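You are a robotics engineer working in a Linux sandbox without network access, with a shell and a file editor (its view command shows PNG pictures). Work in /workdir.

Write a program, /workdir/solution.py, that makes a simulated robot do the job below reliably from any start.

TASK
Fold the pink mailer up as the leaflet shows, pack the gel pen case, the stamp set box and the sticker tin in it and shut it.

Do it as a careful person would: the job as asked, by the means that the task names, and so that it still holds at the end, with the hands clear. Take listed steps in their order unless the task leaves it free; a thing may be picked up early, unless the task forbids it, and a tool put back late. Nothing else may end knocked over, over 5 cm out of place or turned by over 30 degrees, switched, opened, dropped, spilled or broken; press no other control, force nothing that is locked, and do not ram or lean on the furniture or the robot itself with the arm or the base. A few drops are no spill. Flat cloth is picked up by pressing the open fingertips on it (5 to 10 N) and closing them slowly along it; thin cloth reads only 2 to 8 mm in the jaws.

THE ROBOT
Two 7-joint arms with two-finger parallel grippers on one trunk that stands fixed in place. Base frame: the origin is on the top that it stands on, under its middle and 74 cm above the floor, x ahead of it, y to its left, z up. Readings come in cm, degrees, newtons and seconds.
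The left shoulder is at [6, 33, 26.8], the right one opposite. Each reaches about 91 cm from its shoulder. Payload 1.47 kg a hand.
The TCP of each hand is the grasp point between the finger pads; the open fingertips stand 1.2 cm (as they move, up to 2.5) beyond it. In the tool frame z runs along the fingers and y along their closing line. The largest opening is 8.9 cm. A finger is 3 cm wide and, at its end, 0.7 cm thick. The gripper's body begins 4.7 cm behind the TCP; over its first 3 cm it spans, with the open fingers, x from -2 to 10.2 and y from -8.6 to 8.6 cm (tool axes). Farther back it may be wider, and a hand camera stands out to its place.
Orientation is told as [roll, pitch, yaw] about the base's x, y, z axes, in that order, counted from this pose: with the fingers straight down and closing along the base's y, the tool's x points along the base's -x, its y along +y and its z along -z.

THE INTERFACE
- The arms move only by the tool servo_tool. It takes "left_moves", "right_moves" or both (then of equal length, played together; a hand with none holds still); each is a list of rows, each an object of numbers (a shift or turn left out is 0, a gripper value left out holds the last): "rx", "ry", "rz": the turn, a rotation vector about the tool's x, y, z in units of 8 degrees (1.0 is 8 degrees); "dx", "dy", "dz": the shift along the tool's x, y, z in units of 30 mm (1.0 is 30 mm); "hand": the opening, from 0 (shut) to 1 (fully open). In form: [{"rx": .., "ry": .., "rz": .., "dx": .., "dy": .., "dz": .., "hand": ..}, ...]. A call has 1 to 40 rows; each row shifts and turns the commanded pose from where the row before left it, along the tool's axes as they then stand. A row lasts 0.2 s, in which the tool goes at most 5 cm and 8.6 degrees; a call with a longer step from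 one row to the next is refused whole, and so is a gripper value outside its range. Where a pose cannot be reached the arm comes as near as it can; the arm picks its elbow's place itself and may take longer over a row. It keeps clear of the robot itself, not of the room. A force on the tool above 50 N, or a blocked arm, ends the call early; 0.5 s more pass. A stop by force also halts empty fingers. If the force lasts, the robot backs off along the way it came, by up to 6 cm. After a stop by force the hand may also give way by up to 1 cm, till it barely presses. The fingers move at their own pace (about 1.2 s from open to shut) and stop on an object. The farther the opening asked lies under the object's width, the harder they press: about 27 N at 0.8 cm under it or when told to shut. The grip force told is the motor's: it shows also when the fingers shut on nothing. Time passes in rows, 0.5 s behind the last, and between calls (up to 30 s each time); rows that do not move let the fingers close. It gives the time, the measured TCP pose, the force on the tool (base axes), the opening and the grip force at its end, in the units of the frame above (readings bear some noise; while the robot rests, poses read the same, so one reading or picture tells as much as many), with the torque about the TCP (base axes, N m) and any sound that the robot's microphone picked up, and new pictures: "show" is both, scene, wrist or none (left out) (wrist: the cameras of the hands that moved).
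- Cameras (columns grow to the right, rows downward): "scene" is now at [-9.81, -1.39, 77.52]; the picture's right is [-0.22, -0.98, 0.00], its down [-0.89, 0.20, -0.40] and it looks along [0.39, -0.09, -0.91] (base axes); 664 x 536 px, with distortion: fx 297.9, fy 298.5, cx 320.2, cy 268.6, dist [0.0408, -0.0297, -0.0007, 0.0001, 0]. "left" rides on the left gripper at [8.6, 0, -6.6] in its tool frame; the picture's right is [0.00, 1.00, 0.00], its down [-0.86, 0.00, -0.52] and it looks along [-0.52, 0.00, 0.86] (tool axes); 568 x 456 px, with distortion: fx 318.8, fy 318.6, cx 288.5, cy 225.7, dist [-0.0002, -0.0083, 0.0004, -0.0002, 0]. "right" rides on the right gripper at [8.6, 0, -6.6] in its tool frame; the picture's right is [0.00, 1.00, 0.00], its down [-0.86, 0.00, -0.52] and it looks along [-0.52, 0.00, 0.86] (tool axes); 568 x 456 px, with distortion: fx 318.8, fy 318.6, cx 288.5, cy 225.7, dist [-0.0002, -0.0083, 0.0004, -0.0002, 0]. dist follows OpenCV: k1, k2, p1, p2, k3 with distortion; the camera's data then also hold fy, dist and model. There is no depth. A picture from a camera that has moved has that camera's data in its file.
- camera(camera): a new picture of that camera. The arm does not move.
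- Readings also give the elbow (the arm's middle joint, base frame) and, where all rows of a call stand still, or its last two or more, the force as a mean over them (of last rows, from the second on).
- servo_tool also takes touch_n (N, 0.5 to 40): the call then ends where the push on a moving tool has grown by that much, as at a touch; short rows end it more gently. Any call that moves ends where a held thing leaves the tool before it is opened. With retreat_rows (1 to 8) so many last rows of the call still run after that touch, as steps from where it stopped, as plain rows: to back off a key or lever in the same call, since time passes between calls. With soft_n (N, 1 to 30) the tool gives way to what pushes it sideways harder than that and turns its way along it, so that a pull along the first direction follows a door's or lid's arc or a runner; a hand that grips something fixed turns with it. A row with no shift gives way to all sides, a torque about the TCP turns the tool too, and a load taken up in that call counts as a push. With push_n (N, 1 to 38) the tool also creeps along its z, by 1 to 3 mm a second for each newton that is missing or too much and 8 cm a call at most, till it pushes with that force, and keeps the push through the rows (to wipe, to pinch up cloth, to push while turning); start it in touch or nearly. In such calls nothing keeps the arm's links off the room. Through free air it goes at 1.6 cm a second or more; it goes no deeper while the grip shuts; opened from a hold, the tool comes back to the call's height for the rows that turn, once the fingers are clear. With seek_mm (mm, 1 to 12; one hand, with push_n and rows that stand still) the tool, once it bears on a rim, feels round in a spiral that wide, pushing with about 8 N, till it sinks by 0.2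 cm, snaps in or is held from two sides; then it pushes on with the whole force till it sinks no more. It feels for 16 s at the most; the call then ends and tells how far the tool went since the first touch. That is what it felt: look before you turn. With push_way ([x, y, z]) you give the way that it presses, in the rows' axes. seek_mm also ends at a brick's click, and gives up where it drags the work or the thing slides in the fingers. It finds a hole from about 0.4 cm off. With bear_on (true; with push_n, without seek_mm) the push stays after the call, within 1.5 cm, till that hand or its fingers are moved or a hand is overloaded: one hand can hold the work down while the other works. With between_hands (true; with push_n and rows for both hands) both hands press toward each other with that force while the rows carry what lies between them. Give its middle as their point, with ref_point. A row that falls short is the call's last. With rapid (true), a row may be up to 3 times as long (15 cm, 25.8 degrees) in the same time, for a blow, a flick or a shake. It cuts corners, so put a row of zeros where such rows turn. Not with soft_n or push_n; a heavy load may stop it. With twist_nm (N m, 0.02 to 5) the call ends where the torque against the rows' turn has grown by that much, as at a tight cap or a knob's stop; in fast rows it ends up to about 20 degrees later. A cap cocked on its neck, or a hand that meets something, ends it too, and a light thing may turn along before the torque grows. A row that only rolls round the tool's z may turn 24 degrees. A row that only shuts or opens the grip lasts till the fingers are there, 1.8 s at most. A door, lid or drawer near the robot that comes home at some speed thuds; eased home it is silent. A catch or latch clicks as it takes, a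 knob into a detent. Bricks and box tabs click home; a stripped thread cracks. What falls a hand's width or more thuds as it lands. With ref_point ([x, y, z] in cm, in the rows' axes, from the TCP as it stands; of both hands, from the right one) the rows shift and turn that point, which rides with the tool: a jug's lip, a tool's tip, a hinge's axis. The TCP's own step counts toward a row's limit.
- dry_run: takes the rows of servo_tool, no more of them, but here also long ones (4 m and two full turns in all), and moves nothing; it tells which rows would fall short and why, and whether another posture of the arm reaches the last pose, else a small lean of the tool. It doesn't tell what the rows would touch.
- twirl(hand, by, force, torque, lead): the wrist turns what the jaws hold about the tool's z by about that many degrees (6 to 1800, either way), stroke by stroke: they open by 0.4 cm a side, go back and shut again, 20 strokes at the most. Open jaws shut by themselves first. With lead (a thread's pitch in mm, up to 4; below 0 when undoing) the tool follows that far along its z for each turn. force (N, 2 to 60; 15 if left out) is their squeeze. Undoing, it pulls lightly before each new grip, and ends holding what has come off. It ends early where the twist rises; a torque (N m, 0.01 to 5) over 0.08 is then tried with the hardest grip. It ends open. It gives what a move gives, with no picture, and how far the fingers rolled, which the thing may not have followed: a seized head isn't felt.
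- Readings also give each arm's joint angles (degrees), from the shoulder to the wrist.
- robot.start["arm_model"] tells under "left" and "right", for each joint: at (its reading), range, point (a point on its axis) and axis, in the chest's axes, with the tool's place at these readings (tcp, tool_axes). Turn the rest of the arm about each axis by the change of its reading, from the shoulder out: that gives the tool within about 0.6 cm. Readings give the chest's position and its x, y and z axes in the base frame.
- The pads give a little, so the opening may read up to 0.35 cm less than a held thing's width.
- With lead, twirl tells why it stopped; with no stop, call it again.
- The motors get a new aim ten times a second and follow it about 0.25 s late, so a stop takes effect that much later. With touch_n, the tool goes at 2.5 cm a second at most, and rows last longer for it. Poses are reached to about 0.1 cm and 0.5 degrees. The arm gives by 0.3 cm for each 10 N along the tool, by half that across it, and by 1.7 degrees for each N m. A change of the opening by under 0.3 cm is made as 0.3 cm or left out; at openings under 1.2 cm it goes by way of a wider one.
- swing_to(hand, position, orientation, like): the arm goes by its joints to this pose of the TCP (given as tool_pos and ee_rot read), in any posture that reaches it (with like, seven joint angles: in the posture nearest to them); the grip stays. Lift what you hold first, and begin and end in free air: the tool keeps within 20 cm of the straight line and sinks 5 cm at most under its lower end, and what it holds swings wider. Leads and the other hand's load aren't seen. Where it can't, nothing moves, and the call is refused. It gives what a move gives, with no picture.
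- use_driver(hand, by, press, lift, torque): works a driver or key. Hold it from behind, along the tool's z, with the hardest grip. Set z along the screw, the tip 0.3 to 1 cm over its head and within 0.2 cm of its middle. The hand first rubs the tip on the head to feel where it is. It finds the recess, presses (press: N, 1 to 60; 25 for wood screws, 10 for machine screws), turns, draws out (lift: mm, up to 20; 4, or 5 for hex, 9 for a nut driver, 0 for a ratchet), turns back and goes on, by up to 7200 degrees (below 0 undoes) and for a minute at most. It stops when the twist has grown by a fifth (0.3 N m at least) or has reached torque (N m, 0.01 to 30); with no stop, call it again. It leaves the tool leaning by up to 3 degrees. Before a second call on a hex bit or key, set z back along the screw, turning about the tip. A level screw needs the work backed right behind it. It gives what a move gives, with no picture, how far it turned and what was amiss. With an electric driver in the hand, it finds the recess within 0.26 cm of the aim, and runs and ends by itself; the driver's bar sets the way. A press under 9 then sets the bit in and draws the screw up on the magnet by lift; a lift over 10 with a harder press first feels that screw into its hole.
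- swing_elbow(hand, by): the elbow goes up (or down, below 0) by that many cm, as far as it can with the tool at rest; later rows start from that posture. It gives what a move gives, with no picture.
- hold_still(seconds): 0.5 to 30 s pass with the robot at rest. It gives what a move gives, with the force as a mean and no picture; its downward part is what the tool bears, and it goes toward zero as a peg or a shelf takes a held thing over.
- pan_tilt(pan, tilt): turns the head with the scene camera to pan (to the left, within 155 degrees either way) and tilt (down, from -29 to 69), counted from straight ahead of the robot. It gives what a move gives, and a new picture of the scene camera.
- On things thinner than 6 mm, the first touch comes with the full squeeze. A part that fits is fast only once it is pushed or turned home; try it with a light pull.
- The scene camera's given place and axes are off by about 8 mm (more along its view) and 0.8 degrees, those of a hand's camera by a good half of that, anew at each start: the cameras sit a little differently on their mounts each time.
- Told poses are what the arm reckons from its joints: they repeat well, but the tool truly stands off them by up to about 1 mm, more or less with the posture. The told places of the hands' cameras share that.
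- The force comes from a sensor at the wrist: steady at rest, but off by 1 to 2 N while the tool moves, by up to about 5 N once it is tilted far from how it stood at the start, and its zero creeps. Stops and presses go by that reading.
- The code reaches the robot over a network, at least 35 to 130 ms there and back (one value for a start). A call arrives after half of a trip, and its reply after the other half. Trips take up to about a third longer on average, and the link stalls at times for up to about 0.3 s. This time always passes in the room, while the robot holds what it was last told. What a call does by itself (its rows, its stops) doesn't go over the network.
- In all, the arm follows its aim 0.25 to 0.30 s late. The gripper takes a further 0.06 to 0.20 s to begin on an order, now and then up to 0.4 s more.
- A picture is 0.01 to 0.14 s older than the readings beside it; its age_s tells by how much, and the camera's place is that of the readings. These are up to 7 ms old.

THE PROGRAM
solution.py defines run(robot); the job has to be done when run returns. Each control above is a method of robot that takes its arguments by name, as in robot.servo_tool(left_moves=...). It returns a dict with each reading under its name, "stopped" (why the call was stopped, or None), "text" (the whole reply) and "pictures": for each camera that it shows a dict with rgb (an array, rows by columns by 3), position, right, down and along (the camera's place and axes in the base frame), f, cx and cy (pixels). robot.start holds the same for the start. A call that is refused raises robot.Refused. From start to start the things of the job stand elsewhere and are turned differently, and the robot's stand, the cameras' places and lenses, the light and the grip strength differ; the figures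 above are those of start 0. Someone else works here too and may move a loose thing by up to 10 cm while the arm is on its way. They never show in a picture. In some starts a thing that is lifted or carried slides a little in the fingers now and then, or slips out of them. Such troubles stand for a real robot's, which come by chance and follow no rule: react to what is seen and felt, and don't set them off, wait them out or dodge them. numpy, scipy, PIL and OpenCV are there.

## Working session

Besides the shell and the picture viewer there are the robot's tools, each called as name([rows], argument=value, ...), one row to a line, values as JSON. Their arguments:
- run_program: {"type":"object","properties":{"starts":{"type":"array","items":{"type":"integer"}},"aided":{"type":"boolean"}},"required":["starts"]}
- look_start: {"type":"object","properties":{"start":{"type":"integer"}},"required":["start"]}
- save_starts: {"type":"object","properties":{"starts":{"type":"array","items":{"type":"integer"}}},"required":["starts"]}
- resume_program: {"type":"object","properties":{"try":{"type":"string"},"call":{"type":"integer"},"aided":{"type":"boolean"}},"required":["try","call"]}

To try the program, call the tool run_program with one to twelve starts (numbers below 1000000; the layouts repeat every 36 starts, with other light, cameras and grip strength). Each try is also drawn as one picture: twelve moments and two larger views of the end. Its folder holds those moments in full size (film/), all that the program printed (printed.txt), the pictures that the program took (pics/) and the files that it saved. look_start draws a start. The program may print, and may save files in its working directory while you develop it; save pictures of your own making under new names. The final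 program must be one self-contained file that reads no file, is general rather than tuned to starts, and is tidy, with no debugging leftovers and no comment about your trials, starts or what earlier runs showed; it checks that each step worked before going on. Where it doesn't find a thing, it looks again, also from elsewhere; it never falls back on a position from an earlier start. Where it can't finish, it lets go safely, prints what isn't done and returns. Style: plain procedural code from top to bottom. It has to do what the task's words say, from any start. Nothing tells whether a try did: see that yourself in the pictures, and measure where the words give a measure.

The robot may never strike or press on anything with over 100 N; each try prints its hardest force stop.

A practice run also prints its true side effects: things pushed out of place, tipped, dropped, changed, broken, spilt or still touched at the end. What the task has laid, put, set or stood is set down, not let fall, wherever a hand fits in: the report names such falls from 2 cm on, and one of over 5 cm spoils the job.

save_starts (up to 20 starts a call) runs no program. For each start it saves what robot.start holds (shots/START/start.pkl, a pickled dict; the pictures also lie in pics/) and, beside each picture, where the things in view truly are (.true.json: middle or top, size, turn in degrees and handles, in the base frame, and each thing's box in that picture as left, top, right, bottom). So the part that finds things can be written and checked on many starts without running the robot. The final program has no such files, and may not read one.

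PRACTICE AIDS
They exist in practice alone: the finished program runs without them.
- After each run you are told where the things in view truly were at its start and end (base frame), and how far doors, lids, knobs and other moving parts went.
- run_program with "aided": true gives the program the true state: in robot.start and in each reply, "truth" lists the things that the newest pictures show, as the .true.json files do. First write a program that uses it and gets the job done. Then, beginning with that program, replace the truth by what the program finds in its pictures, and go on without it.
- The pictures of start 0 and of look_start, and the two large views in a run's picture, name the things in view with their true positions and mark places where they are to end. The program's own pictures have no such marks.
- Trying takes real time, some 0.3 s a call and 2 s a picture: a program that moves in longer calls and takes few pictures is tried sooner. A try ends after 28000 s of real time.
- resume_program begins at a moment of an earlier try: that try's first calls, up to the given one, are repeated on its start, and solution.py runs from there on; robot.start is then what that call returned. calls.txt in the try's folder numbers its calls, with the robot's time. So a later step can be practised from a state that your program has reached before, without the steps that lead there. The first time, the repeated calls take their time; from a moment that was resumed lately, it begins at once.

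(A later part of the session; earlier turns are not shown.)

run_program(starts=[438,439,444,396], aided=true)

```text
start 438: the program ran to its end; ended at 1177 s after 679 calls; force stops 0; side effects: none; picture: runs/106_start438/film.png
truly, at the start (base frame, cm): pink mailer middle [20.2, 9.0, 0.2], turned 130.0 degrees; gel pen case middle [14.5, 64.4, 1.4], turned 11.0 degrees; pink mailer inside top [19.9, 8.7, 0.3], turned 130.0 degrees; stamp set box middle [16.1, 56.1, 1.5], turned 11.0 degrees; sticker tin middle [17.8, 47.7, 1.4], turned 11.0 degrees; pink mailer left front ear middle [34.7, 5.8, 0.2], turned to -0.0 degrees (shut 90.0, open 0.0); pink mailer left inner wall middle [33.3, -6.5, 0.2], turned to 0.0 degrees (shut 90.0, open 0.0); pink mailer left wall top middle [31.0, -3.7, 0.2], turned to 0.0 degrees (shut 90.0, open 0.0); pink mailer left outer wall middle [28.6, -0.9, 0.2], turned to -0.0 degrees (shut 90.0, open 0.0); pink mailer front wall middle [27.2, 14.9, 0.2], turned to 0.0 degrees (shut 90.0, open 0.0); pink mailer left back ear middle [21.0, -5.8, 0.2], turned to 0.0 degrees (shut 90.0, open 0.0); order board middle [16.1, 56.1, 0.3], turned 11.0 degrees; caddy middle [16.5, 93.0, 1.8], turned 90.0 degrees; pink mailer back wall middle [13.3, 3.1, 0.2], turned to -0.0 degrees (shut 90.0, open 0.0); pink mailer right front ear middle [19.5, 23.8, 0.2], turned to -0.0 degrees (shut 90.0, open 0.0); burnisher middle [31.5, 89.0, 1.2], turned 94.0 degrees
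truly, at the end (base frame, cm): pink mailer middle [33.2, 25.9, 0.2], turned 78.0 degrees; gel pen case middle [14.5, 64.4, 1.4], turned 11.0 degrees; pink mailer inside top [32.8, 26.0, 0.3], turned 78.0 degrees; stamp set box middle [16.1, 56.1, 1.5], turned 11.0 degrees; sticker tin middle [17.8, 47.7, 1.4], turned 11.0 degrees; pink mailer right lid wing middle [25.1, 38.8, 11.3], turned to 0.6 degrees (shut 90.0, open 0.0); pink mailer left lid wing middle [20.6, 17.4, 11.3], turned to 1.2 degrees (shut 90.0, open 0.0); pink mailer lid middle [22.8, 28.1, 11.3], turned to -19.6 degrees (shut 90.0, open 0.0); pink mailer left inner wall middle [30.3, 12.1, 5.7], turned to 71.0 degrees (shut 90.0, open 0.0); pink mailer tuck flap middle [18.1, 29.1, 18.3], turned to -0.0 degrees (shut 90.0, open 0.0); pink mailer right front ear middle [40.6, 33.8, 4.3], turned to 89.0 degrees (shut 90.0, open 0.0); pink mailer right back ear middle [31.1, 35.8, 3.9], turned to 88.8 degrees (shut 90.0, open 0.0); pink mailer left front ear middle [36.8, 15.6, 4.3], turned to 87.3 degrees (shut 90.0, open 0.0); pink mailer left back ear middle [27.3, 17.6, 3.9], turned to 88.9 degrees (shut 90.0, open 0.0); pink mailer left wall top middle [29.9, 10.2, 2.8], turned to 37.3 degrees (shut 90.0, open 0.0); pink mailer left outer wall middle [30.6, 13.4, 1.4], turned to 20.8 degrees (shut 90.0, open 0.0)
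truly, parts that move: pink mailer left front ear turns from 90 (shut) to 0 (open) degrees: -0 at the start, -0 to 166.6 on the way, 87.3 at the end; pink mailer left inner wall turns from 90 (shut) to 0 (open) degrees: 0 at the start, 0 to 119 on the way, 71 at the end; pink mailer left wall top turns from 90 (shut) to 0 (open) degrees: 0 at the start, 0 to 69.7 on the way, 37.3 at the end; pink mailer left outer wall turns from 90 (shut) to 0 (open) degrees: -0 at the start, -1.4 to 90.5 on the way, 20.8 at the end; pink mailer front wall turns from 90 (shut) to 0 (open) degrees: 0 at the start, -41.8 to 92.4 on the way, 53.6 at the end; pink mailer left back ear turns from 90 (shut) to 0 (open) degrees: 0 at the start, 0 to 159.7 on the way, 88.9 at the end; pink mailer back wall turns from 90 (shut) to 0 (open) degrees: -0 at the start, -0 to 136.8 on the way, 75.3 at the end; pink mailer right front ear turns from 90 (shut) to 0 (open) degrees: -0 at the start, -0 to 165.3 on the way, 89 at the end
Not done: folding the mailer, packing it, shutting it; the tabs of the right side have not clicked home.

start 439: the program ran to its end; ended at 723 s after 447 calls; force stops 4, the hardest at 58 N; side effects: none; picture: runs/106_start439/film.png
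truly, at the start (base frame, cm): pink mailer middle [37.1, -55.3, 0.2], turned 104.0 degrees; gel pen case middle [19.3, -21.3, 1.4], turned 163.0 degrees; pink mailer inside top [36.7, -55.4, 0.3], turned 104.0 degrees; stamp set box middle [21.7, -13.1, 1.5], turned 163.0 degrees; sticker tin middle [24.1, -5.0, 1.4], turned 163.0 degrees; pink mailer front wall middle [45.9, -53.1, 0.2], turned to 0.0 degrees (shut 90.0, open 0.0); pink mailer right outer wall middle [34.0, -42.7, 0.2], turned to -0.0 degrees (shut 90.0, open 0.0); pink mailer right front ear middle [43.0, -41.7, 0.2], turned to -0.0 degrees (shut 90.0, open 0.0); pink mailer right wall top middle [33.1, -39.1, 0.2], turned to 0.0 degrees (shut 90.0, open 0.0); pink mailer back wall middle [28.2, -57.5, 0.2], turned to -0.0 degrees (shut 90.0, open 0.0); pink mailer right back ear middle [25.6, -46.0, 0.2], turned to 0.0 degrees (shut 90.0, open 0.0); order board middle [21.7, -13.1, 0.3], turned 163.0 degrees; pink mailer right inner wall middle [32.2, -35.6, 0.2], turned to 0.0 degrees (shut 90.0, open 0.0); burnisher middle [41.5, 19.0, 1.2], turned 94.0 degrees; pink mailer left front ear middle [48.6, -64.6, 0.2], turned to -0.0 degrees (shut 90.0, open 0.0); pink mailer left outer wall middle [40.2, -67.8, 0.2], turned to -0.0 degrees (shut 90.0, open 0.0)
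truly, at the end (base frame, cm): pink mailer middle [43.3, -29.2, 0.2], turned 84.0 degrees; gel pen case middle [19.3, -21.3, 1.4], turned 163.0 degrees; pink mailer inside top [42.9, -29.1, 0.3], turned 84.0 degrees; stamp set box middle [21.7, -13.1, 1.5], turned 163.0 degrees; sticker tin middle [24.1, -5.0, 1.4], turned 163.0 degrees; pink mailer right inner wall middle [44.5, -17.6, 8.3], turned to 4.5 degrees (shut 90.0, open 0.0); pink mailer right lid wing middle [33.6, -17.2, 11.1], turned to 9.2 degrees (shut 90.0, open 0.0); pink mailer left lid wing middle [31.0, -38.8, 10.8], turned to 0.8 degrees (shut 90.0, open 0.0); pink mailer right wall top middle [44.8, -15.4, 5.5], turned to 74.7 degrees (shut 90.0, open 0.0); pink mailer right front ear middle [49.9, -20.9, 4.3], turned to 95.9 degrees (shut 90.0, open 0.0); pink mailer lid middle [32.2, -28.0, 10.8], turned to -26.6 degrees (shut 90.0, open 0.0); pink mailer right back ear middle [40.2, -19.6, 3.9], turned to 90.7 degrees (shut 90.0, open 0.0); pink mailer left front ear middle [47.9, -38.9, 4.3], turned to 90.8 degrees (shut 90.0, open 0.0); pink mailer left back ear middle [38.2, -37.9, 3.9], turned to 89.5 degrees (shut 90.0, open 0.0); pink mailer tuck flap middle [26.5, -27.4, 17.2], turned to -0.0 degrees (shut 90.0, open 0.0); pink mailer right outer wall middle [44.5, -17.4, 2.7], turned to 48.3 degrees (shut 90.0, open 0.0)
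truly, parts that move: pink mailer front wall turns from 90 (shut) to 0 (open) degrees: 0 at the start, -43.7 to 91.5 on the way, 52.6 at the end; pink mailer right outer wall turns from 90 (shut) to 0 (open) degrees: -0 at the start, -1.5 to 91.8 on the way, 48.3 at the end; pink mailer right front ear turns from 90 (shut) to 0 (open) degrees: -0 at the start, -0 to 167.6 on the way, 95.9 at the end; pink mailer right wall top turns from 90 (shut) to 0 (open) degrees: 0 at the start, 0 to 124 on the way, 74.7 at the end; pink mailer back wall turns from 90 (shut) to 0 (open) degrees: -0 at the start, -0 to 137.2 on the way, 75 at the end; pink mailer right back ear turns from 90 (shut) to 0 (open) degrees: 0 at the start, 0 to 159 on the way, 90.7 at the end; pink mailer right inner wall turns from 90 (shut) to 0 (open) degrees: 0 at the start, -16.5 to 117.6 on the way, 4.5 at the end; pink mailer left front ear turns from 90 (shut) to 0 (open) degrees: -0 at the start, -0 to 164.6 on the way, 90.8 at the end
Not done: folding the mailer, packing it, shutting it; the left hand could not go its way.

start 444: the program ran to its end; ended at 588 s after 315 calls; force stops 2, the hardest at 56 N; side effects: none; picture: runs/106_start444/film.png
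truly, at the start (base frame, cm): pink mailer middle [25.8, -23.4, 0.2], turned 56.0 degrees; gel pen case middle [28.9, 13.4, 1.4], turned -175.0 degrees; pink mailer inside top [25.4, -23.2, 0.3], turned 56.0 degrees; stamp set box middle [28.1, 21.8, 1.5], turned -175.0 degrees; sticker tin middle [27.3, 30.3, 1.4], turned -175.0 degrees; order board middle [28.1, 21.8, 0.3], turned -175.0 degrees; pink mailer right front ear middle [39.8, -18.5, 0.2], turned to -0.0 degrees (shut 90.0, open 0.0); pink mailer front wall middle [33.3, -28.4, 0.2], turned to 0.0 degrees (shut 90.0, open 0.0); pink mailer right outer wall middle [32.9, -12.6, 0.2], turned to -0.0 degrees (shut 90.0, open 0.0); pink mailer right wall top middle [35.0, -9.5, 0.2], turned to 0.0 degrees (shut 90.0, open 0.0); pink mailer right inner wall middle [37.0, -6.5, 0.2], turned to 0.0 degrees (shut 90.0, open 0.0); pink mailer left front ear middle [26.7, -38.2, 0.2], turned to -0.0 degrees (shut 90.0, open 0.0); pink mailer right back ear middle [24.8, -8.6, 0.2], turned to 0.0 degrees (shut 90.0, open 0.0); pink mailer back wall middle [18.2, -18.3, 0.2], turned to -0.0 degrees (shut 90.0, open 0.0); pink mailer left outer wall middle [18.6, -34.2, 0.2], turned to -0.0 degrees (shut 90.0, open 0.0); pink mailer left wall top middle [16.6, -37.2, 0.2], turned to 0.0 degrees (shut 90.0, open 0.0)
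truly, at the end (base frame, cm): pink mailer middle [33.1, -26.2, 0.2], turned 88.0 degrees; gel pen case middle [28.9, 13.4, 1.4], turned -175.0 degrees; pink mailer inside top [32.7, -26.2, 0.3], turned 88.0 degrees; stamp set box middle [28.1, 21.8, 1.5], turned -175.0 degrees; sticker tin middle [27.3, 30.3, 1.4], turned -175.0 degrees; pink mailer left front ear middle [38.5, -35.7, 4.3], turned to 88.8 degrees (shut 90.0, open 0.0); pink mailer front wall middle [40.9, -26.5, 2.8], turned to 52.3 degrees (shut 90.0, open 0.0); pink mailer lid middle [22.4, -25.8, 11.3], turned to -13.8 degrees (shut 90.0, open 0.0); pink mailer left lid wing middle [22.1, -36.7, 11.3], turned to 1.0 degrees (shut 90.0, open 0.0); pink mailer left back ear middle [28.5, -35.3, 4.0], turned to 88.7 degrees (shut 90.0, open 0.0); pink mailer tuck flap middle [18.0, -25.7, 18.6], turned to -0.0 degrees (shut 90.0, open 0.0); pink mailer right front ear middle [39.1, -17.4, 4.3], turned to 94.4 degrees (shut 90.0, open 0.0); pink mailer right inner wall middle [33.5, -14.4, 8.1], turned to 67.9 degrees (shut 90.0, open 0.0); pink mailer back wall middle [26.4, -26.0, 3.4], turned to 72.4 degrees (shut 90.0, open 0.0); pink mailer left outer wall middle [32.7, -39.1, 0.2], turned to -0.0 degrees (shut 90.0, open 0.0); pink mailer right back ear middle [29.2, -16.8, 4.0], turned to 90.6 degrees (shut 90.0, open 0.0)
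truly, parts that move: pink mailer right front ear turns from 90 (shut) to 0 (open) degrees: -0 at the start, -0 to 164.8 on the way, 94.4 at the end; pink mailer front wall turns from 90 (shut) to 0 (open) degrees: 0 at the start, -43.3 to 90 on the way, 52.3 at the end; pink mailer right outer wall turns from 90 (shut) to 0 (open) degrees: -0 at the start, -1 to 92.3 on the way, 49.5 at the end; pink mailer right wall top turns from 90 (shut) to 0 (open) degrees: 0 at the start, 0 to 61.8 on the way, 19.5 at the end; pink mailer right inner wall turns from 90 (shut) to 0 (open) degrees: 0 at the start, 0 to 118.8 on the way, 67.9 at the end; pink mailer left front ear turns from 90 (shut) to 0 (open) degrees: -0 at the start, -0 to 166.9 on the way, 88.8 at the end; pink mailer right back ear turns from 90 (shut) to 0 (open) degrees: 0 at the start, 0 to 158.9 on the way, 90.6 at the end; pink mailer back wall turns from 90 (shut) to 0 (open) degrees: -0 at the start, -0 to 137.2 on the way, 72.4 at the end
Not done: folding the mailer, packing it, shutting it; the mailer is not to be seen as it should be.

start 396: the program ran to its end; ended at 618 s after 371 calls; force stops 1, the hardest at 51 N; side effects: none; picture: runs/106_start396/film.png
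truly, at the start (base frame, cm): pink mailer middle [28.9, -28.5, 0.2], turned 125.0 degrees; gel pen case middle [19.2, 17.6, 1.4], turned 33.0 degrees; pink mailer inside top [28.6, -28.7, 0.3], turned 125.0 degrees; stamp set box middle [23.9, 10.5, 1.5], turned 33.0 degrees; sticker tin middle [28.6, 3.4, 1.4], turned 33.0 degrees; pink mailer left inner wall middle [40.5, -45.1, 0.2], turned to 0.0 degrees (shut 90.0, open 0.0); pink mailer left front ear middle [43.0, -33.0, 0.2], turned to -0.0 degrees (shut 90.0, open 0.0); pink mailer left wall top middle [38.4, -42.1, 0.2], turned to 0.0 degrees (shut 90.0, open 0.0); pink mailer left outer wall middle [36.3, -39.1, 0.2], turned to -0.0 degrees (shut 90.0, open 0.0); order board middle [23.9, 10.5, 0.3], turned 33.0 degrees; pink mailer front wall middle [36.4, -23.3, 0.2], turned to 0.0 degrees (shut 90.0, open 0.0); pink mailer right front ear middle [29.5, -13.7, 0.2], turned to -0.0 degrees (shut 90.0, open 0.0); pink mailer back wall middle [21.4, -33.7, 0.2], turned to -0.0 degrees (shut 90.0, open 0.0); burnisher middle [41.5, 39.0, 1.2], turned 94.0 degrees; pink mailer right wall top middle [19.4, -14.8, 0.2], turned to 0.0 degrees (shut 90.0, open 0.0); pink mailer right inner wall middle [17.3, -11.9, 0.2], turned to 0.0 degrees (shut 90.0, open 0.0)
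truly, at the end (base frame, cm): pink mailer middle [42.5, -28.7, 0.2], turned 90.0 degrees; gel pen case middle [19.2, 17.6, 1.4], turned 33.0 degrees; pink mailer inside top [42.1, -28.7, 0.3], turned 90.0 degrees; stamp set box middle [23.9, 10.5, 1.5], turned 33.0 degrees; sticker tin middle [28.6, 3.4, 1.4], turned 33.0 degrees; pink mailer left lid wing middle [32.9, -39.7, 11.8], turned to 1.0 degrees (shut 90.0, open 0.0); pink mailer tuck flap middle [29.1, -28.8, 19.5], turned to -0.0 degrees (shut 90.0, open 0.0); pink mailer lid middle [32.8, -28.7, 11.7], turned to -12.6 degrees (shut 90.0, open 0.0); pink mailer left front ear middle [48.2, -37.9, 4.3], turned to 89.9 degrees (shut 90.0, open 0.0); pink mailer left back ear middle [38.5, -37.9, 3.9], turned to 90.0 degrees (shut 90.0, open 0.0); pink mailer back wall middle [36.0, -28.7, 3.4], turned to 77.0 degrees (shut 90.0, open 0.0); pink mailer left outer wall middle [42.6, -41.6, 0.2], turned to 0.1 degrees (shut 90.0, open 0.0); pink mailer front wall middle [50.2, -28.6, 2.8], turned to 52.2 degrees (shut 90.0, open 0.0); pink mailer left wall top middle [42.6, -45.3, 0.2], turned to 0.7 degrees (shut 90.0, open 0.0); pink mailer right lid wing middle [32.7, -17.8, 11.8], turned to 1.3 degrees (shut 90.0, open 0.0); pink mailer left inner wall middle [42.6, -48.9, 0.2], turned to 0.5 degrees (shut 90.0, open 0.0)
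truly, parts that move: pink mailer left inner wall turns from 90 (shut) to 0 (open) degrees: 0 at the start, 0 to 0.8 on the way, 0.5 at the end; pink mailer left front ear turns from 90 (shut) to 0 (open) degrees: -0 at the start, -0 to 162.6 on the way, 89.9 at the end; pink mailer left wall top turns from 90 (shut) to 0 (open) degrees: 0 at the start, 0 to 1 on the way, 0.7 at the end; pink mailer left outer wall turns from 90 (shut) to 0 (open) degrees: -0 at the start, -1.6 to 2.2 on the way, 0.1 at the end; pink mailer front wall turns from 90 (shut) to 0 (open) degrees: 0 at the start, -43.7 to 89.7 on the way, 52.2 at the end; pink mailer right front ear turns from 90 (shut) to 0 (open) degrees: -0 at the start, -0 to 163.5 on the way, 93.1 at the end; pink mailer back wall turns from 90 (shut) to 0 (open) degrees: -0 at the start, -0 to 137.2 on the way, 77 at the end; pink mailer right wall top turns from 90 (shut) to 0 (open) degrees: 0 at the start, 0 to 60.2 on the way, 34.4 at the end
Not done: folding the mailer, packing it, shutting it; the mailer is not to be seen as it should be.
```

```bash
cd /workdir/dev; python3 sm.py 106 | grep -v 'left the tool\|item not seen'; sed -n '/== fold_ears/,/== pack_item/p' ../runs/106_start439/log.txt | cut -c1-160
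```

```text
# 106_start396 [613s c368] Not done: folding the mailer, packing it, shutting it; the mailer is not to be seen as it should be.
   [43s c20] look l ok 0.96 moved(-0.2 1.5 0) | true (0.2 -0.9 z0.2 y0 t0)
   [46s c22] look l ok 0.95 moved(-0.6 -1.0 0) | true (0.9 0.1 z0.2 y0 t0)
   [314s c171] stopped: stopped in row 39 (left hand): the force on the tool passed its limit at 51 N 
   [314s c171] TROUBLE anew the left hand could not go its way
   [348s c189] look l ok 0.56 moved(0.1 0.1 -0) back=80 lid=-14 | true (-0.1 -0.1 z0.2 y-0 t0) back=77 li=67 lid=-11
   [385s c216] look l BAD 0.50 moved(0.0 0.0 0) | true (-0.2 0.2 z0.2 y-0 t0) back=83
   [386s c218] look l BAD 0.50 moved(0.0 0.0 0) | true (-0.2 0.2 z0.2 y-0 t0) back=83
   [388s c220] look l BAD 0.45 moved(0.0 0.0 0) | true (-0.2 0.2 z0.2 y-0 t0) back=83
   [388s c220] TROUBLE anew the mailer is not to be seen as it should be
   [420s c235] look l ok 0.56 moved(0.1 0.1 0) back=78 lid=-15 | true (-0.1 -0.1 z0.2 y-0 t0) back=75 li=67 lid=-12
   [456s c264] look l BAD 0.48 moved(0.0 0.0 -0) | true (-0.1 0.1 z0.2 y-0 t0) back=83
   [458s c266] look l BAD 0.49 moved(0.0 0.0 -0) | true (-0.1 0.1 z0.2 y-0 t0) back=83
   [460s c268] look l BAD 0.43 moved(0.0 0.0 -0) | true (-0.1 0.1 z0.2 y-0 t0) back=83
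   [460s c268] TROUBLE anew the mailer is not to be seen as it should be
   [492s c283] look l ok 0.55 moved(0.0 0.2 0) back=79 lid=-14 | true (-0.0 -0.2 z0.2 y0 t0) back=76 li=67 lid=-12
   [536s c316] look l BAD 0.50 moved(0.0 0.0 -0) | true (-0.3 0.1 z0.2 y0 t0) back=83
   [538s c318] look l BAD 0.49 moved(0.0 0.0 -0) | true (-0.3 0.1 z0.2 y0 t0) back=83
   [540s c320] look l BAD 0.45 moved(0.0 0.0 -0) | true (-0.3 0.1 z0.2 y0 t0) back=83
   [540s c320] TROUBLE anew the mailer is not to be seen as it should be
   [571s c335] look l ok 0.56 moved(0.1 0.2 0) back=77 lid=-14 | true (-0.1 -0.2 z0.2 y-0 t0) back=75 li=67 lid=-12
   [609s c364] look l BAD 0.47 moved(0.0 0.0 0) | true (0.0 0.0 z0.2 y-1 t0) back=82
   [611s c366] look l BAD 0.49 moved(0.0 0.0 0) | true (0.0 0.0 z0.2 y-1 t0) back=82
   [613s c368] look l BAD 0.45 moved(0.0 0.0 0) | true (0.0 0.0 z0.2 y-1 t0) back=82
   [613s c368] TROUBLE anew the mailer is not to be seen as it should be
   [613s c368] TROUBLE the mailer is not to be seen as it should be
# 106_start438 [1171s c676] Not done: folding the mailer, packing it, shutting it; the tabs of the right side have not clicked home.
   [55s c24] look l ok 0.92 moved(-0.1 -0.2 0) | true (0.1 0.6 z0.2 y-0 t0)
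   [159s c77] look r ok 0.88 moved(0.0 -0.1 -1) back=64 | true (-0.5 0.1 z0.2 y1 t0) back=67
   [297s c153] side right width 0.97 clicks 0   clicks 0
   [370s c191] TROUBLE anew the tabs of the right side have not clicked home
   [404s c206] look r ok 0.56 moved(0.3 -0.2 -0) back=77 lid=-12 | true (-0.2 0.1 z0.2 y0 t0) back=76 lid=-11
   [449s c237] look r BAD 0.41 moved(0.0 0.0 0) | true (-0.2 -0.2 z0.2 y0 t0) back=82
   [451s c239] look r ok 0.55 moved(0.0 1.9 -0) | true (-0.3 -2.1 z0.2 y0 t0) back=82
   [464s c244] look r ok 0.51 moved(-0.0 0.3 -0) lid=-11 back=68 | true (-0.3 -2.5 z0.2 y1 t0) back=82 lid=-19 ri=67
   [481s c258]   sticks out 24227 57
   [495s c261] side right width 5.03 clicks 0 side right width 0.97 clicks 0
   [512s c267] side right width 0.97 clicks 0   clicks 0
   [544s c287] side right width 0.7 clicks 0   clicks 0
   [565s c305] TROUBLE anew the tabs of the right side have not clicked home
   [577s c313] look l ok 0.67 moved(0.4 -2.0 2) back=71 front=56 | true (-0.5 -0.2 z0.2 y-1 t0) ri=64 rt=34 rbe=85 ro=15
   [643s c349] look r ok 0.56 moved(0.2 -0.5 -0) | true (-0.4 0.4 z0.2 y0 t0) back=82 rbe=85
   [674s c368]   sticks out 24400 735
   [683s c371] side right width 0.35 clicks 0   clicks 0
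   [713s c389] side right width 0.35 clicks 0   clicks 0
   [743s c408] side right width 0.35 clicks 0   clicks 0
   [760s c423] TROUBLE anew the tabs of the right side have not clicked home
   [849s c477] look r ok 0.56 moved(0.1 -0.4 0) | true (-0.2 0.4 z0.2 y1 t0) back=83
   [877s c495]   sticks out 24581 115
   [886s c498] side right width 0.31 clicks 0   clicks 0
   [916s c517] side right width 0.31 clicks 0   clicks 0
   [949s c535] side right width 0.35 clicks 0   clicks 0
   [967s c551] TROUBLE anew the tabs of the right side have not clicked home
   [999s c565] short: right 5.3 [110.4  52.1 -95.6 119.9 -91.8 -76.  175.6] row 4 (row 4: joint 7 at its end (1 is at the shoulder)
   [1050s c600] look r ok 0.53 moved(0.0 -0.5 -0) | true (-0.3 0.4 z0.2 y0 t0) back=82 rfe=87
   [1078s c619]   sticks out 24890 50
   [1088s c622] side right width 0.31 clicks 0   clicks 0
   [1118s c641] side right width 0.31 clicks 0   clicks 0
   [1153s c661] side right width 0.35 clicks 0   clicks 0
   [1171s c676] TROUBLE anew the tabs of the right side have not clicked home
   [1171s c676] TROUBLE the tabs of the right side have not clicked home
# 106_start439 [718s c444] Not done: folding the mailer, packing it, shutting it; the left hand could not go its way.
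   [38s c16] short: left 7.2 [ 51.7  53.2  37.2  53.4 -34.3  49.2  28.5] row 11 (row 11: the arm would meet the other arm
   [38s c17] swing refused left it found no way there; nothing moved
   [282s c165] side left width 0.91 clicks 0   clicks 0
   [304s c180] stopped: stopped in row 39 (left hand): the force on the tool passed its limit at 56 N 
   [304s c180] TROUBLE anew the left hand could not go its way
   [338s c198] look l ok 0.56 moved(0.3 0.0 -0) back=80 lid=-17 | true (-0.3 -0.1 z0.2 y1 t0) back=76 li=66 lid=-12
   [376s c227] look l BAD 0.45 moved(0.0 0.0 0) | true (-0.5 0.1 z0.2 y1 t0) back=83 li=66
   [378s c229] look l BAD 0.48 moved(0.0 0.0 0) | true (-0.6 0.1 z0.2 y1 t0) back=83
   [381s c230] short: left 2.6 [52.3 25.9  0.2 70.9 -2.8 52.4 48.3] ["left joints allow a turn about the tool's z of: [240.0, -140.0]", 'stops so far: 1, the hardest at 56 N']
   [383s c233] look l BAD 0.43 moved(0.0 0.0 0) | true (-0.6 0.1 z0.2 y1 t0) back=83
   [383s c233] TROUBLE anew the mailer is not to be seen as it should be
   [417s c248] look l ok 0.56 moved(0.4 0.2 -0) back=80 lid=-17 | true (-0.3 -0.2 z0.2 y1 t0) back=77 li=66 lid=-12
   [454s c276] look l BAD 0.42 moved(0.0 0.0 0) | true (-0.5 0.0 z0.2 y0 t0) back=83 li=66
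   [456s c278] look l ok 0.51 moved(-0.2 0.3 -0) | true (-0.3 -0.3 z0.2 y1 t0) back=83
   [468s c283] look l ok 0.60 moved(-0.2 -0.4 1) lid=-29 back=83 | true (-0.3 0.2 z0.2 y1 t0) back=82 lid=-27 li=66
   [490s c299] stopped: stopped in row 15 (left hand): the force on the tool passed its limit at 56 N 
   [490s c299] TROUBLE anew the left hand could not go its way
   [522s c318] look l ok 0.56 moved(0.2 0.5 1) back=72 lid=-27 | true (-0.4 -0.2 z0.2 y-0 t0) back=71 li=-5 lo=50
   [530s c321] look l ok 0.55 moved(-0.1 -0.1 0) back=75 lid=-22 | true (-0.3 -0.1 z0.2 y-0 t0) back=75 lo=51 li=-5
   [572s c353] look l BAD 0.44 moved(0.0 0.0 -0) | true (-0.4 0.2 z0.2 y0 t0) back=82 li=-5
   [573s c355] look l ok 0.53 moved(-0.1 1.5 0) | true (-0.3 -1.3 z0.2 y-0 t0) back=82
   [585s c360] look l ok 0.58 moved(-0.1 -1.4 0) lid=-28 back=82 | true (-0.3 0.1 z0.2 y0 t0) back=82 lid=-27
   [607s c376] stopped: stopped in row 15 (left hand): the force on the tool passed its limit at 57 N 
   [607s c376] TROUBLE anew the left hand could not go its way
   [642s c393] look l ok 0.56 moved(0.2 0.3 0) back=77 lid=-24 | true (-0.3 -0.1 z0.2 y-0 t0) back=75 li=8 lo=50
   [670s c411] short: left 3.9 [ 46.2  73.6  -1.2  24.7  21.6  81.3 129.1] row 2 (row 2: the arm is stretched
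   [679s c420] look l BAD 0.41 moved(0.0 0.0 -0) | true (-0.5 0.2 z0.2 y1 t0) back=81 li=7
   [681s c422] look l BAD 0.47 moved(0.0 0.0 -0) | true (-0.5 0.2 z0.2 y1 t0) back=81
   [683s c424] look l ok 0.53 moved(-0.2 -0.2 0) | true (-0.3 0.4 z0.2 y0 t0) back=81
   [696s c429] look l ok 0.57 moved(-0.0 0.6 0) lid=-29 back=83 | true (-0.3 -0.2 z0.2 y-0 t0) back=81 lid=-27 li=7
   [718s c444] stopped: stopped in row 16 (left hand): the force on the tool passed its limit at 58 N 
   [718s c444] TROUBLE anew the left hand could not go its way
   [718s c444] TROUBLE the left hand could not go its way
# 106_start444 [582s c312] Not done: folding the mailer, packing it, shutting it; the mailer is not to be seen as it should be.
   [76s c42] stopped: stopped in row 3 (left hand): the force on the tool passed its limit at 50 N 
   [163s c91] look l ok 0.83 moved(0.6 0.5 1) | true (-0.5 -0.3 z0.2 y-0 t0)
   [204s c109] short: left 11.1 [  60.5   50.7  -74.2   67.6 -106.8  -94.8  175.8] row 2 (row 2: joint 6, 7 at its end (1 is at the shoulder)
   [212s c112] look l ok 0.77 moved(-0.0 -0.1 1) back=66 | true (-0.6 -0.2 z0.2 y-1 t0) back=68
   [282s c141] look r ok 0.74 moved(-0.3 -0.3 -1) back=77 | true (-0.0 -0.0 z0.9 y2 t4) lo=4 back=74
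   [318s c170] look l BAD 0.45 moved(0.0 0.0 0) | true (0.3 0.2 z0.2 y1 t0) back=80 front=82
   [319s c172] look l BAD 0.37 moved(0.0 0.0 0) | true (0.2 0.3 z0.2 y1 t0) back=80 front=82
   [322s c174] look l ok 0.60 moved(-0.1 0.0 -1) | true (0.3 0.3 z0.2 y1 t0) back=80 front=82
   [334s c179] look l BAD 0.49 moved(0.0 0.0 -0) lid=-21 back=85 | true (0.3 0.2 z0.2 y1 t0) front=82 back=79 lid=-17
   [370s c205] side left width 0.91 clicks 0   clicks 0
   [393s c219] stopped: stopped in row 38 (left hand): the force on the tool passed its limit at 56 N 
   [393s c219] TROUBLE anew the left hand could not go its way
   [429s c237] look l BAD 0.41 moved(0.0 0.0 -0) back=79 lid=-18 | true (0.2 0.2 z0.2 y0 t0) back=77 lid=-13
   [431s c239] look l BAD 0.46 moved(0.0 0.0 -0) back=79 lid=-18 | true (0.2 0.2 z0.2 y0 t0) back=76 lid=-13 li=68
   [434s c241] look l BAD 0.43 moved(0.0 0.0 -0) back=79 lid=-18 | true (0.2 0.2 z0.2 y0 t0) back=76 lid=-13 li=68
   [434s c241] TROUBLE anew the mailer is not to be seen as it should be
   [445s c247] look r ok 0.71 moved(-1.7 0.1 -0) back=75 front=54 | true (-0.4 0.1 z0.2 y1 t0) li=68 lt=19 lo=50
   [470s c256] look l BAD 0.20 moved(0.0 0.0 -0) back=79 lid=-18 | true (0.1 0.1 z0.2 y-0 t0) back=77 lid=-13 li=68
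   [473s c258] look l BAD 0.28 moved(0.0 0.0 -0) back=79 lid=-18 | true (0.1 0.1 z0.2 y-0 t0) back=76 lid=-13 li=68
   [475s c260] look l BAD 0.45 moved(0.0 0.0 -0) back=79 lid=-18 | true (0.1 0.1 z0.2 y-0 t0) back=76 lid=-13 li=68
   [475s c260] TROUBLE anew the mailer is not to be seen as it should be
   [486s c266] look r ok 0.70 moved(-1.7 -0.1 -0) back=75 front=54 | true (-0.3 0.2 z0.2 y0 t0) li=68 lt=19 lo=50
   [512s c275] look l BAD 0.34 moved(0.0 0.0 -0) back=79 lid=-18 | true (0.3 0.2 z0.2 y0 t0) back=77 lid=-13
   [515s c277] look l BAD 0.17 moved(0.0 0.0 -0) back=79 lid=-18 | true (0.3 0.2 z0.2 y0 t0) back=77 lid=-13
   [518s c279] look l BAD 0.45 moved(0.0 0.0 -0) back=79 lid=-18 | true (0.3 0.2 z0.2 y0 t0) back=77 lid=-13
   [518s c279] TROUBLE anew the mailer is not to be seen as it should be
   [535s c288] look r ok 0.69 moved(-1.6 0.0 -0) back=75 front=54 | true (-0.4 0.2 z0.2 y1 t0) li=68 lt=20 lo=50
   [556s c298] look l BAD 0.13 moved(0.0 0.0 0) back=75 lid=-18 | true (0.1 0.3 z0.2 y-0 t0) back=72 li=68 lo=50
   [560s c300] look l BAD 0.20 moved(0.0 0.0 0) back=75 lid=-18 | true (0.1 0.3 z0.2 y-0 t0) back=72 li=68 lo=50
   [562s c302] look l ok 0.52 moved(-1.3 0.5 0) back=91 lid=-35 | true (1.4 -0.2 z0.2 y-0 t0) back=72 li=68 lo=50
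   [571s c305] look l BAD 0.25 moved(0.0 0.0 -0) back=79 lid=-35 | true (1.4 -0.2 z0.2 y-0 t0) back=77 lid=-13
   [578s c310] look l BAD 0.27 moved(0.0 0.0 -0) back=79 lid=-35 | true (1.4 -0.2 z0.2 y-0 t0) back=77 lid=-13
   [582s c312] look l BAD 0.46 moved(0.0 0.0 -0) back=79 lid=-35 | true (1.4 -0.2 z0.2 y-0 t0) back=77 lid=-13
   [582s c312] TROUBLE anew the mailer is not to be seen as it should be
   [582s c312] TROUBLE the mailer is not to be seen as it should be
[141s c75] == fold_ears left
[166s c83] look l ok 0.82 moved(-0.0 0.1 -1) back=79 | true (-0.2 -0.1 z0.2 y-0 t0) back=79
[166s c83] == take_front left
[182s c92] untwist right [ 22.   7. -56. 110.  28.  81. -39.] [-32.   4.   0.  85.  22. 102. -26.]
[187s c96] look r ok 0.91 moved(0.1 0.0 -0) back=76 | true (-0.2 -0.1 z0.2 y0 t1) back=76
[187s c96] == fold_ears right
[206s c103] look r ok 0.77 moved(-0.0 -0.2 -0) back=74 | true (-0.1 -0.1 z0.6 y0 t3) back=71
[206s c103] == take_ears right
[236s c133]   pressed 12 24 0.1 0.33
[238s c134] == bend_lid_back left
[241s c136] look l ok 0.82 moved(0.3 0.5 -0) | true (-0.4 -0.3 z0.2 y0 t0) back=81
[252s c141] look l ok 0.95 moved(-0.3 0.0 1) lid=-19 back=82 | true (-0.3 -0.2 z0.2 y0 t0) back=80 lid=-16
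[264s c155]   pressed 6 26 0.4 0.34
[265s c156] == roll_side left
[274s c162]   side share 0.59
[274s c162]   sticks out 22244 0
[274s c162]   sticks out 4648 7
[282s c165] side left width 0.91 clicks 0
[294s c177]   clicks 0
[304s c180] stopped: stopped in row 39 (left hand): the force on the tool passed its limit at 56 N (the readings are from after the stop); the commanded pose is
[304s c180] TROUBLE anew the left hand could not go its way
[304s c180] == take_anew right
[306s c182] stopped: stopped in row 3 (left hand): the held thing left the tool; the commanded pose is now the measured one
[314s c189] look r ok 0.71 moved(0.1 -0.5 -1) back=80 front=53 | true (-0.1 0.1 z0.2 y-0 t0) li=66 lt=34 lo=51
[314s c189] == take_front right
[327s c195] plan inner 0 [] (np.float64(0.0), np.float64(0.7))
[327s c195] == fold_ears left
[338s c198] look l ok 0.56 moved(0.3 0.0 -0) back=80 lid=-17 | true (-0.3 -0.1 z0.2 y1 t0) back=76 li=66 lid=-12
[338s c198] == take_front left
[355s c208] look r ok 0.96 moved(0.2 0.1 -1) back=72 lid=-12 | true (-0.3 -0.0 z0.2 y1 t0) li=68 lo=50 lt=34 back=73 lid=-13
[355s c208] == fold_ears right
[356s c210] look r ok 0.97 moved(-0.0 -0.0 0) back=72 lid=-12 | true (-0.3 -0.0 z0.2 y1 t0) li=68 lo=50 lt=34 back=73 lid=-13
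[356s c210] == take_ears right
[372s c224]   pressed 12 10 0.04 1.09
[372s c225] == bend_lid_back left
[376s c227] look l BAD 0.45 moved(0.0 0.0 0) | true (-0.5 0.1 z0.2 y1 t0) back=83 li=66
[378s c229] look l BAD 0.48 moved(0.0 0.0 0) | true (-0.6 0.1 z0.2 y1 t0) back=83
[381s c230] short: left 2.6 [52.3 25.9  0.2 70.9 -2.8 52.4 48.3] ["left joints allow a turn about the tool's z of: [240.0, -140.0]", 'stops so far: 1, the harde
[383s c233] look l BAD 0.43 moved(0.0 0.0 0) | true (-0.6 0.1 z0.2 y1 t0) back=83
[383s c233] TROUBLE anew the mailer is not to be seen as it should be
[383s c233] == take_anew right
[392s c239] look r ok 0.70 moved(-0.3 0.1 0) back=76 front=54 | true (-0.2 0.0 z0.2 y1 t0) li=66 lt=34 lo=50
[392s c239] == take_front right
[405s c245] plan inner 0 [] (np.float64(0.0), np.float64(1.1))
[405s c245] == fold_ears left
[417s c248] look l ok 0.56 moved(0.4 0.2 -0) back=80 lid=-17 | true (-0.3 -0.2 z0.2 y1 t0) back=77 li=66 lid=-12
[417s c248] == take_front left
[434s c258] look r ok 0.93 moved(0.2 -0.2 -1) back=72 lid=-12 | true (-0.4 0.0 z0.2 y1 t0) li=68 lo=48 lt=34 back=73 lid=-13
[434s c258] == fold_ears right
[435s c260] look r ok 0.92 moved(0.0 -0.0 0) back=72 lid=-12 | true (-0.3 0.1 z0.2 y0 t0) li=68 lo=48 lt=34 back=73 lid=-13
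[435s c260] == take_ears right
[450s c273]   pressed 12 10 0.06 1.06
[451s c274] == bend_lid_back left
[454s c276] look l BAD 0.42 moved(0.0 0.0 0) | true (-0.5 0.0 z0.2 y0 t0) back=83 li=66
[456s c278] look l ok 0.51 moved(-0.2 0.3 -0) | true (-0.3 -0.3 z0.2 y1 t0) back=83
[468s c283] look l ok 0.60 moved(-0.2 -0.4 1) lid=-29 back=83 | true (-0.3 0.2 z0.2 y1 t0) back=82 lid=-27 li=66
[475s c290]   pressed 5 8 0.09 0.76
[476s c291] == roll_side left
[484s c297]   side share 0.64
[484s c297]   sticks out 23169 0
[484s c297]   sticks out 4677 0
[490s c299] stopped: stopped in row 15 (left hand): the force on the tool passed its limit at 56 N (the readings are from after the stop); the commanded pose is
[490s c299] TROUBLE anew the left hand could not go its way
[490s c299] == take_anew right
[492s c301] stopped: stopped in row 3 (left hand): the held thing left the tool; the commanded pose is now the measured one
[501s c308] look r ok 0.72 moved(0.3 -0.5 -1) back=78 front=53 | true (-0.2 0.1 z0.2 y-0 t0) li=-5 lt=73 lo=51
[501s c308] == take_front right
[514s c314] plan inner 1 [array([ 43., -29.,  -6.])] (np.float64(0.1), np.float64(0.3))
[519s c315]   tilt 0.0
[522s c318] look l ok 0.56 moved(0.2 0.5 1) back=72 lid=-27 | true (-0.4 -0.2 z0.2 y-0 t0) back=71 li=-5 lo=50
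[522s c318] == fold_ears left
[530s c321] look l ok 0.55 moved(-0.1 -0.1 0) back=75 lid=-22 | true (-0.3 -0.1 z0.2 y-0 t0) back=75 lo=51 li=-5
[530s c321] == take_front left
[546s c330] untwist right [ 16.   3. -48. 113.  25.  78. -35.] [-32.   2.   0.  88.  23. 101. -25.]
[551s c334] look r ok 0.84 moved(0.2 -0.2 -0) back=74 lid=-25 | true (-0.2 0.1 z0.2 y0 t1) lo=51 li=-5 lt=71 back=72 lid=-23 lw=9
[551s c334] == fold_ears right
[552s c336] look r ok 0.86 moved(0.0 0.0 0) back=74 lid=-25 | true (-0.2 0.1 z0.2 y0 t1) lo=51 li=-5 lt=71 back=72 lid=-23 lw=9
[552s c336] == take_ears right
[567s c350]   pressed 12 9 0.05 1.06
[568s c351] == bend_lid_back left
[572s c353] look l BAD 0.44 moved(0.0 0.0 -0) | true (-0.4 0.2 z0.2 y0 t0) back=82 li=-5
[573s c355] look l ok 0.53 moved(-0.1 1.5 0) | true (-0.3 -1.3 z0.2 y-0 t0) back=82
[585s c360] look l ok 0.58 moved(-0.1 -1.4 0) lid=-28 back=82 | true (-0.3 0.1 z0.2 y0 t0) back=82 lid=-27
[592s c367]   pressed 6 7 0.03 0.6
[593s c368] == roll_side left
[601s c374]   side share 0.59
[601s c374]   sticks out 23388 0
[601s c374]   sticks out 3554 0
[607s c376] stopped: stopped in row 15 (left hand): the force on the tool passed its limit at 57 N (the readings are from after the stop); the commanded pose is
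[607s c376] TROUBLE anew the left hand could not go its way
[607s c376] == take_anew right
[618s c384] look r ok 0.67 moved(0.1 -0.1 -1) back=78 front=54 | true (-0.2 0.1 z0.2 y0 t0) li=8 lt=73 lw=6 lo=51
[618s c384] == take_front right
[631s c390] plan inner 0 [] (np.float64(0.0), np.float64(0.1))
[631s c390] == fold_ears left
[642s c393] look l ok 0.56 moved(0.2 0.3 0) back=77 lid=-24 | true (-0.3 -0.1 z0.2 y-0 t0) back=75 li=8 lo=50
[642s c393] == take_front left
[659s c403] look r ok 0.82 moved(0.0 -0.2 -1) back=75 lid=-25 | true (-0.3 0.1 z0.2 y1 t0) li=8 lo=50 lt=73 back=73 lid=-23 lw=9
[659s c403] == fold_ears right
[660s c405] look r ok 0.85 moved(-0.1 0.0 0) back=74 lid=-25 | true (-0.3 0.1 z0.2 y1 t0) li=8 lo=50 lt=73 back=72 lid=-23 lw=9
[660s c405] == take_ears right
[670s c411] short: left 3.9 [ 46.2  73.6  -1.2  24.7  21.6  81.3 129.1] ['left hand out of reach, approached as far as the arm can: row 2 (row 2: the arm is str
[675s c417]   pressed 12 10 0.09 1.11
[676s c418] == bend_lid_back left
[679s c420] look l BAD 0.41 moved(0.0 0.0 -0) | true (-0.5 0.2 z0.2 y1 t0) back=81 li=7
[681s c422] look l BAD 0.47 moved(0.0 0.0 -0) | true (-0.5 0.2 z0.2 y1 t0) back=81
[683s c424] look l ok 0.53 moved(-0.2 -0.2 0) | true (-0.3 0.4 z0.2 y0 t0) back=81
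[696s c429] look l ok 0.57 moved(-0.0 0.6 0) lid=-29 back=83 | true (-0.3 -0.2 z0.2 y-0 t0) back=81 lid=-27 li=7
[701s c435]   pressed 5 5 -0.02 0.5
[702s c436] == roll_side left
[712s c442]   side share 0.66
[712s c442]   sticks out 22485 0
[712s c442]   sticks out 4537 0
[718s c444] stopped: stopped in row 16 (left hand): the force on the tool passed its limit at 58 N (the readings are from after the stop); the commanded pose is
[718s c444] TROUBLE anew the left hand could not go its way
[718s c444] TROUBLE the left hand could not go its way
```

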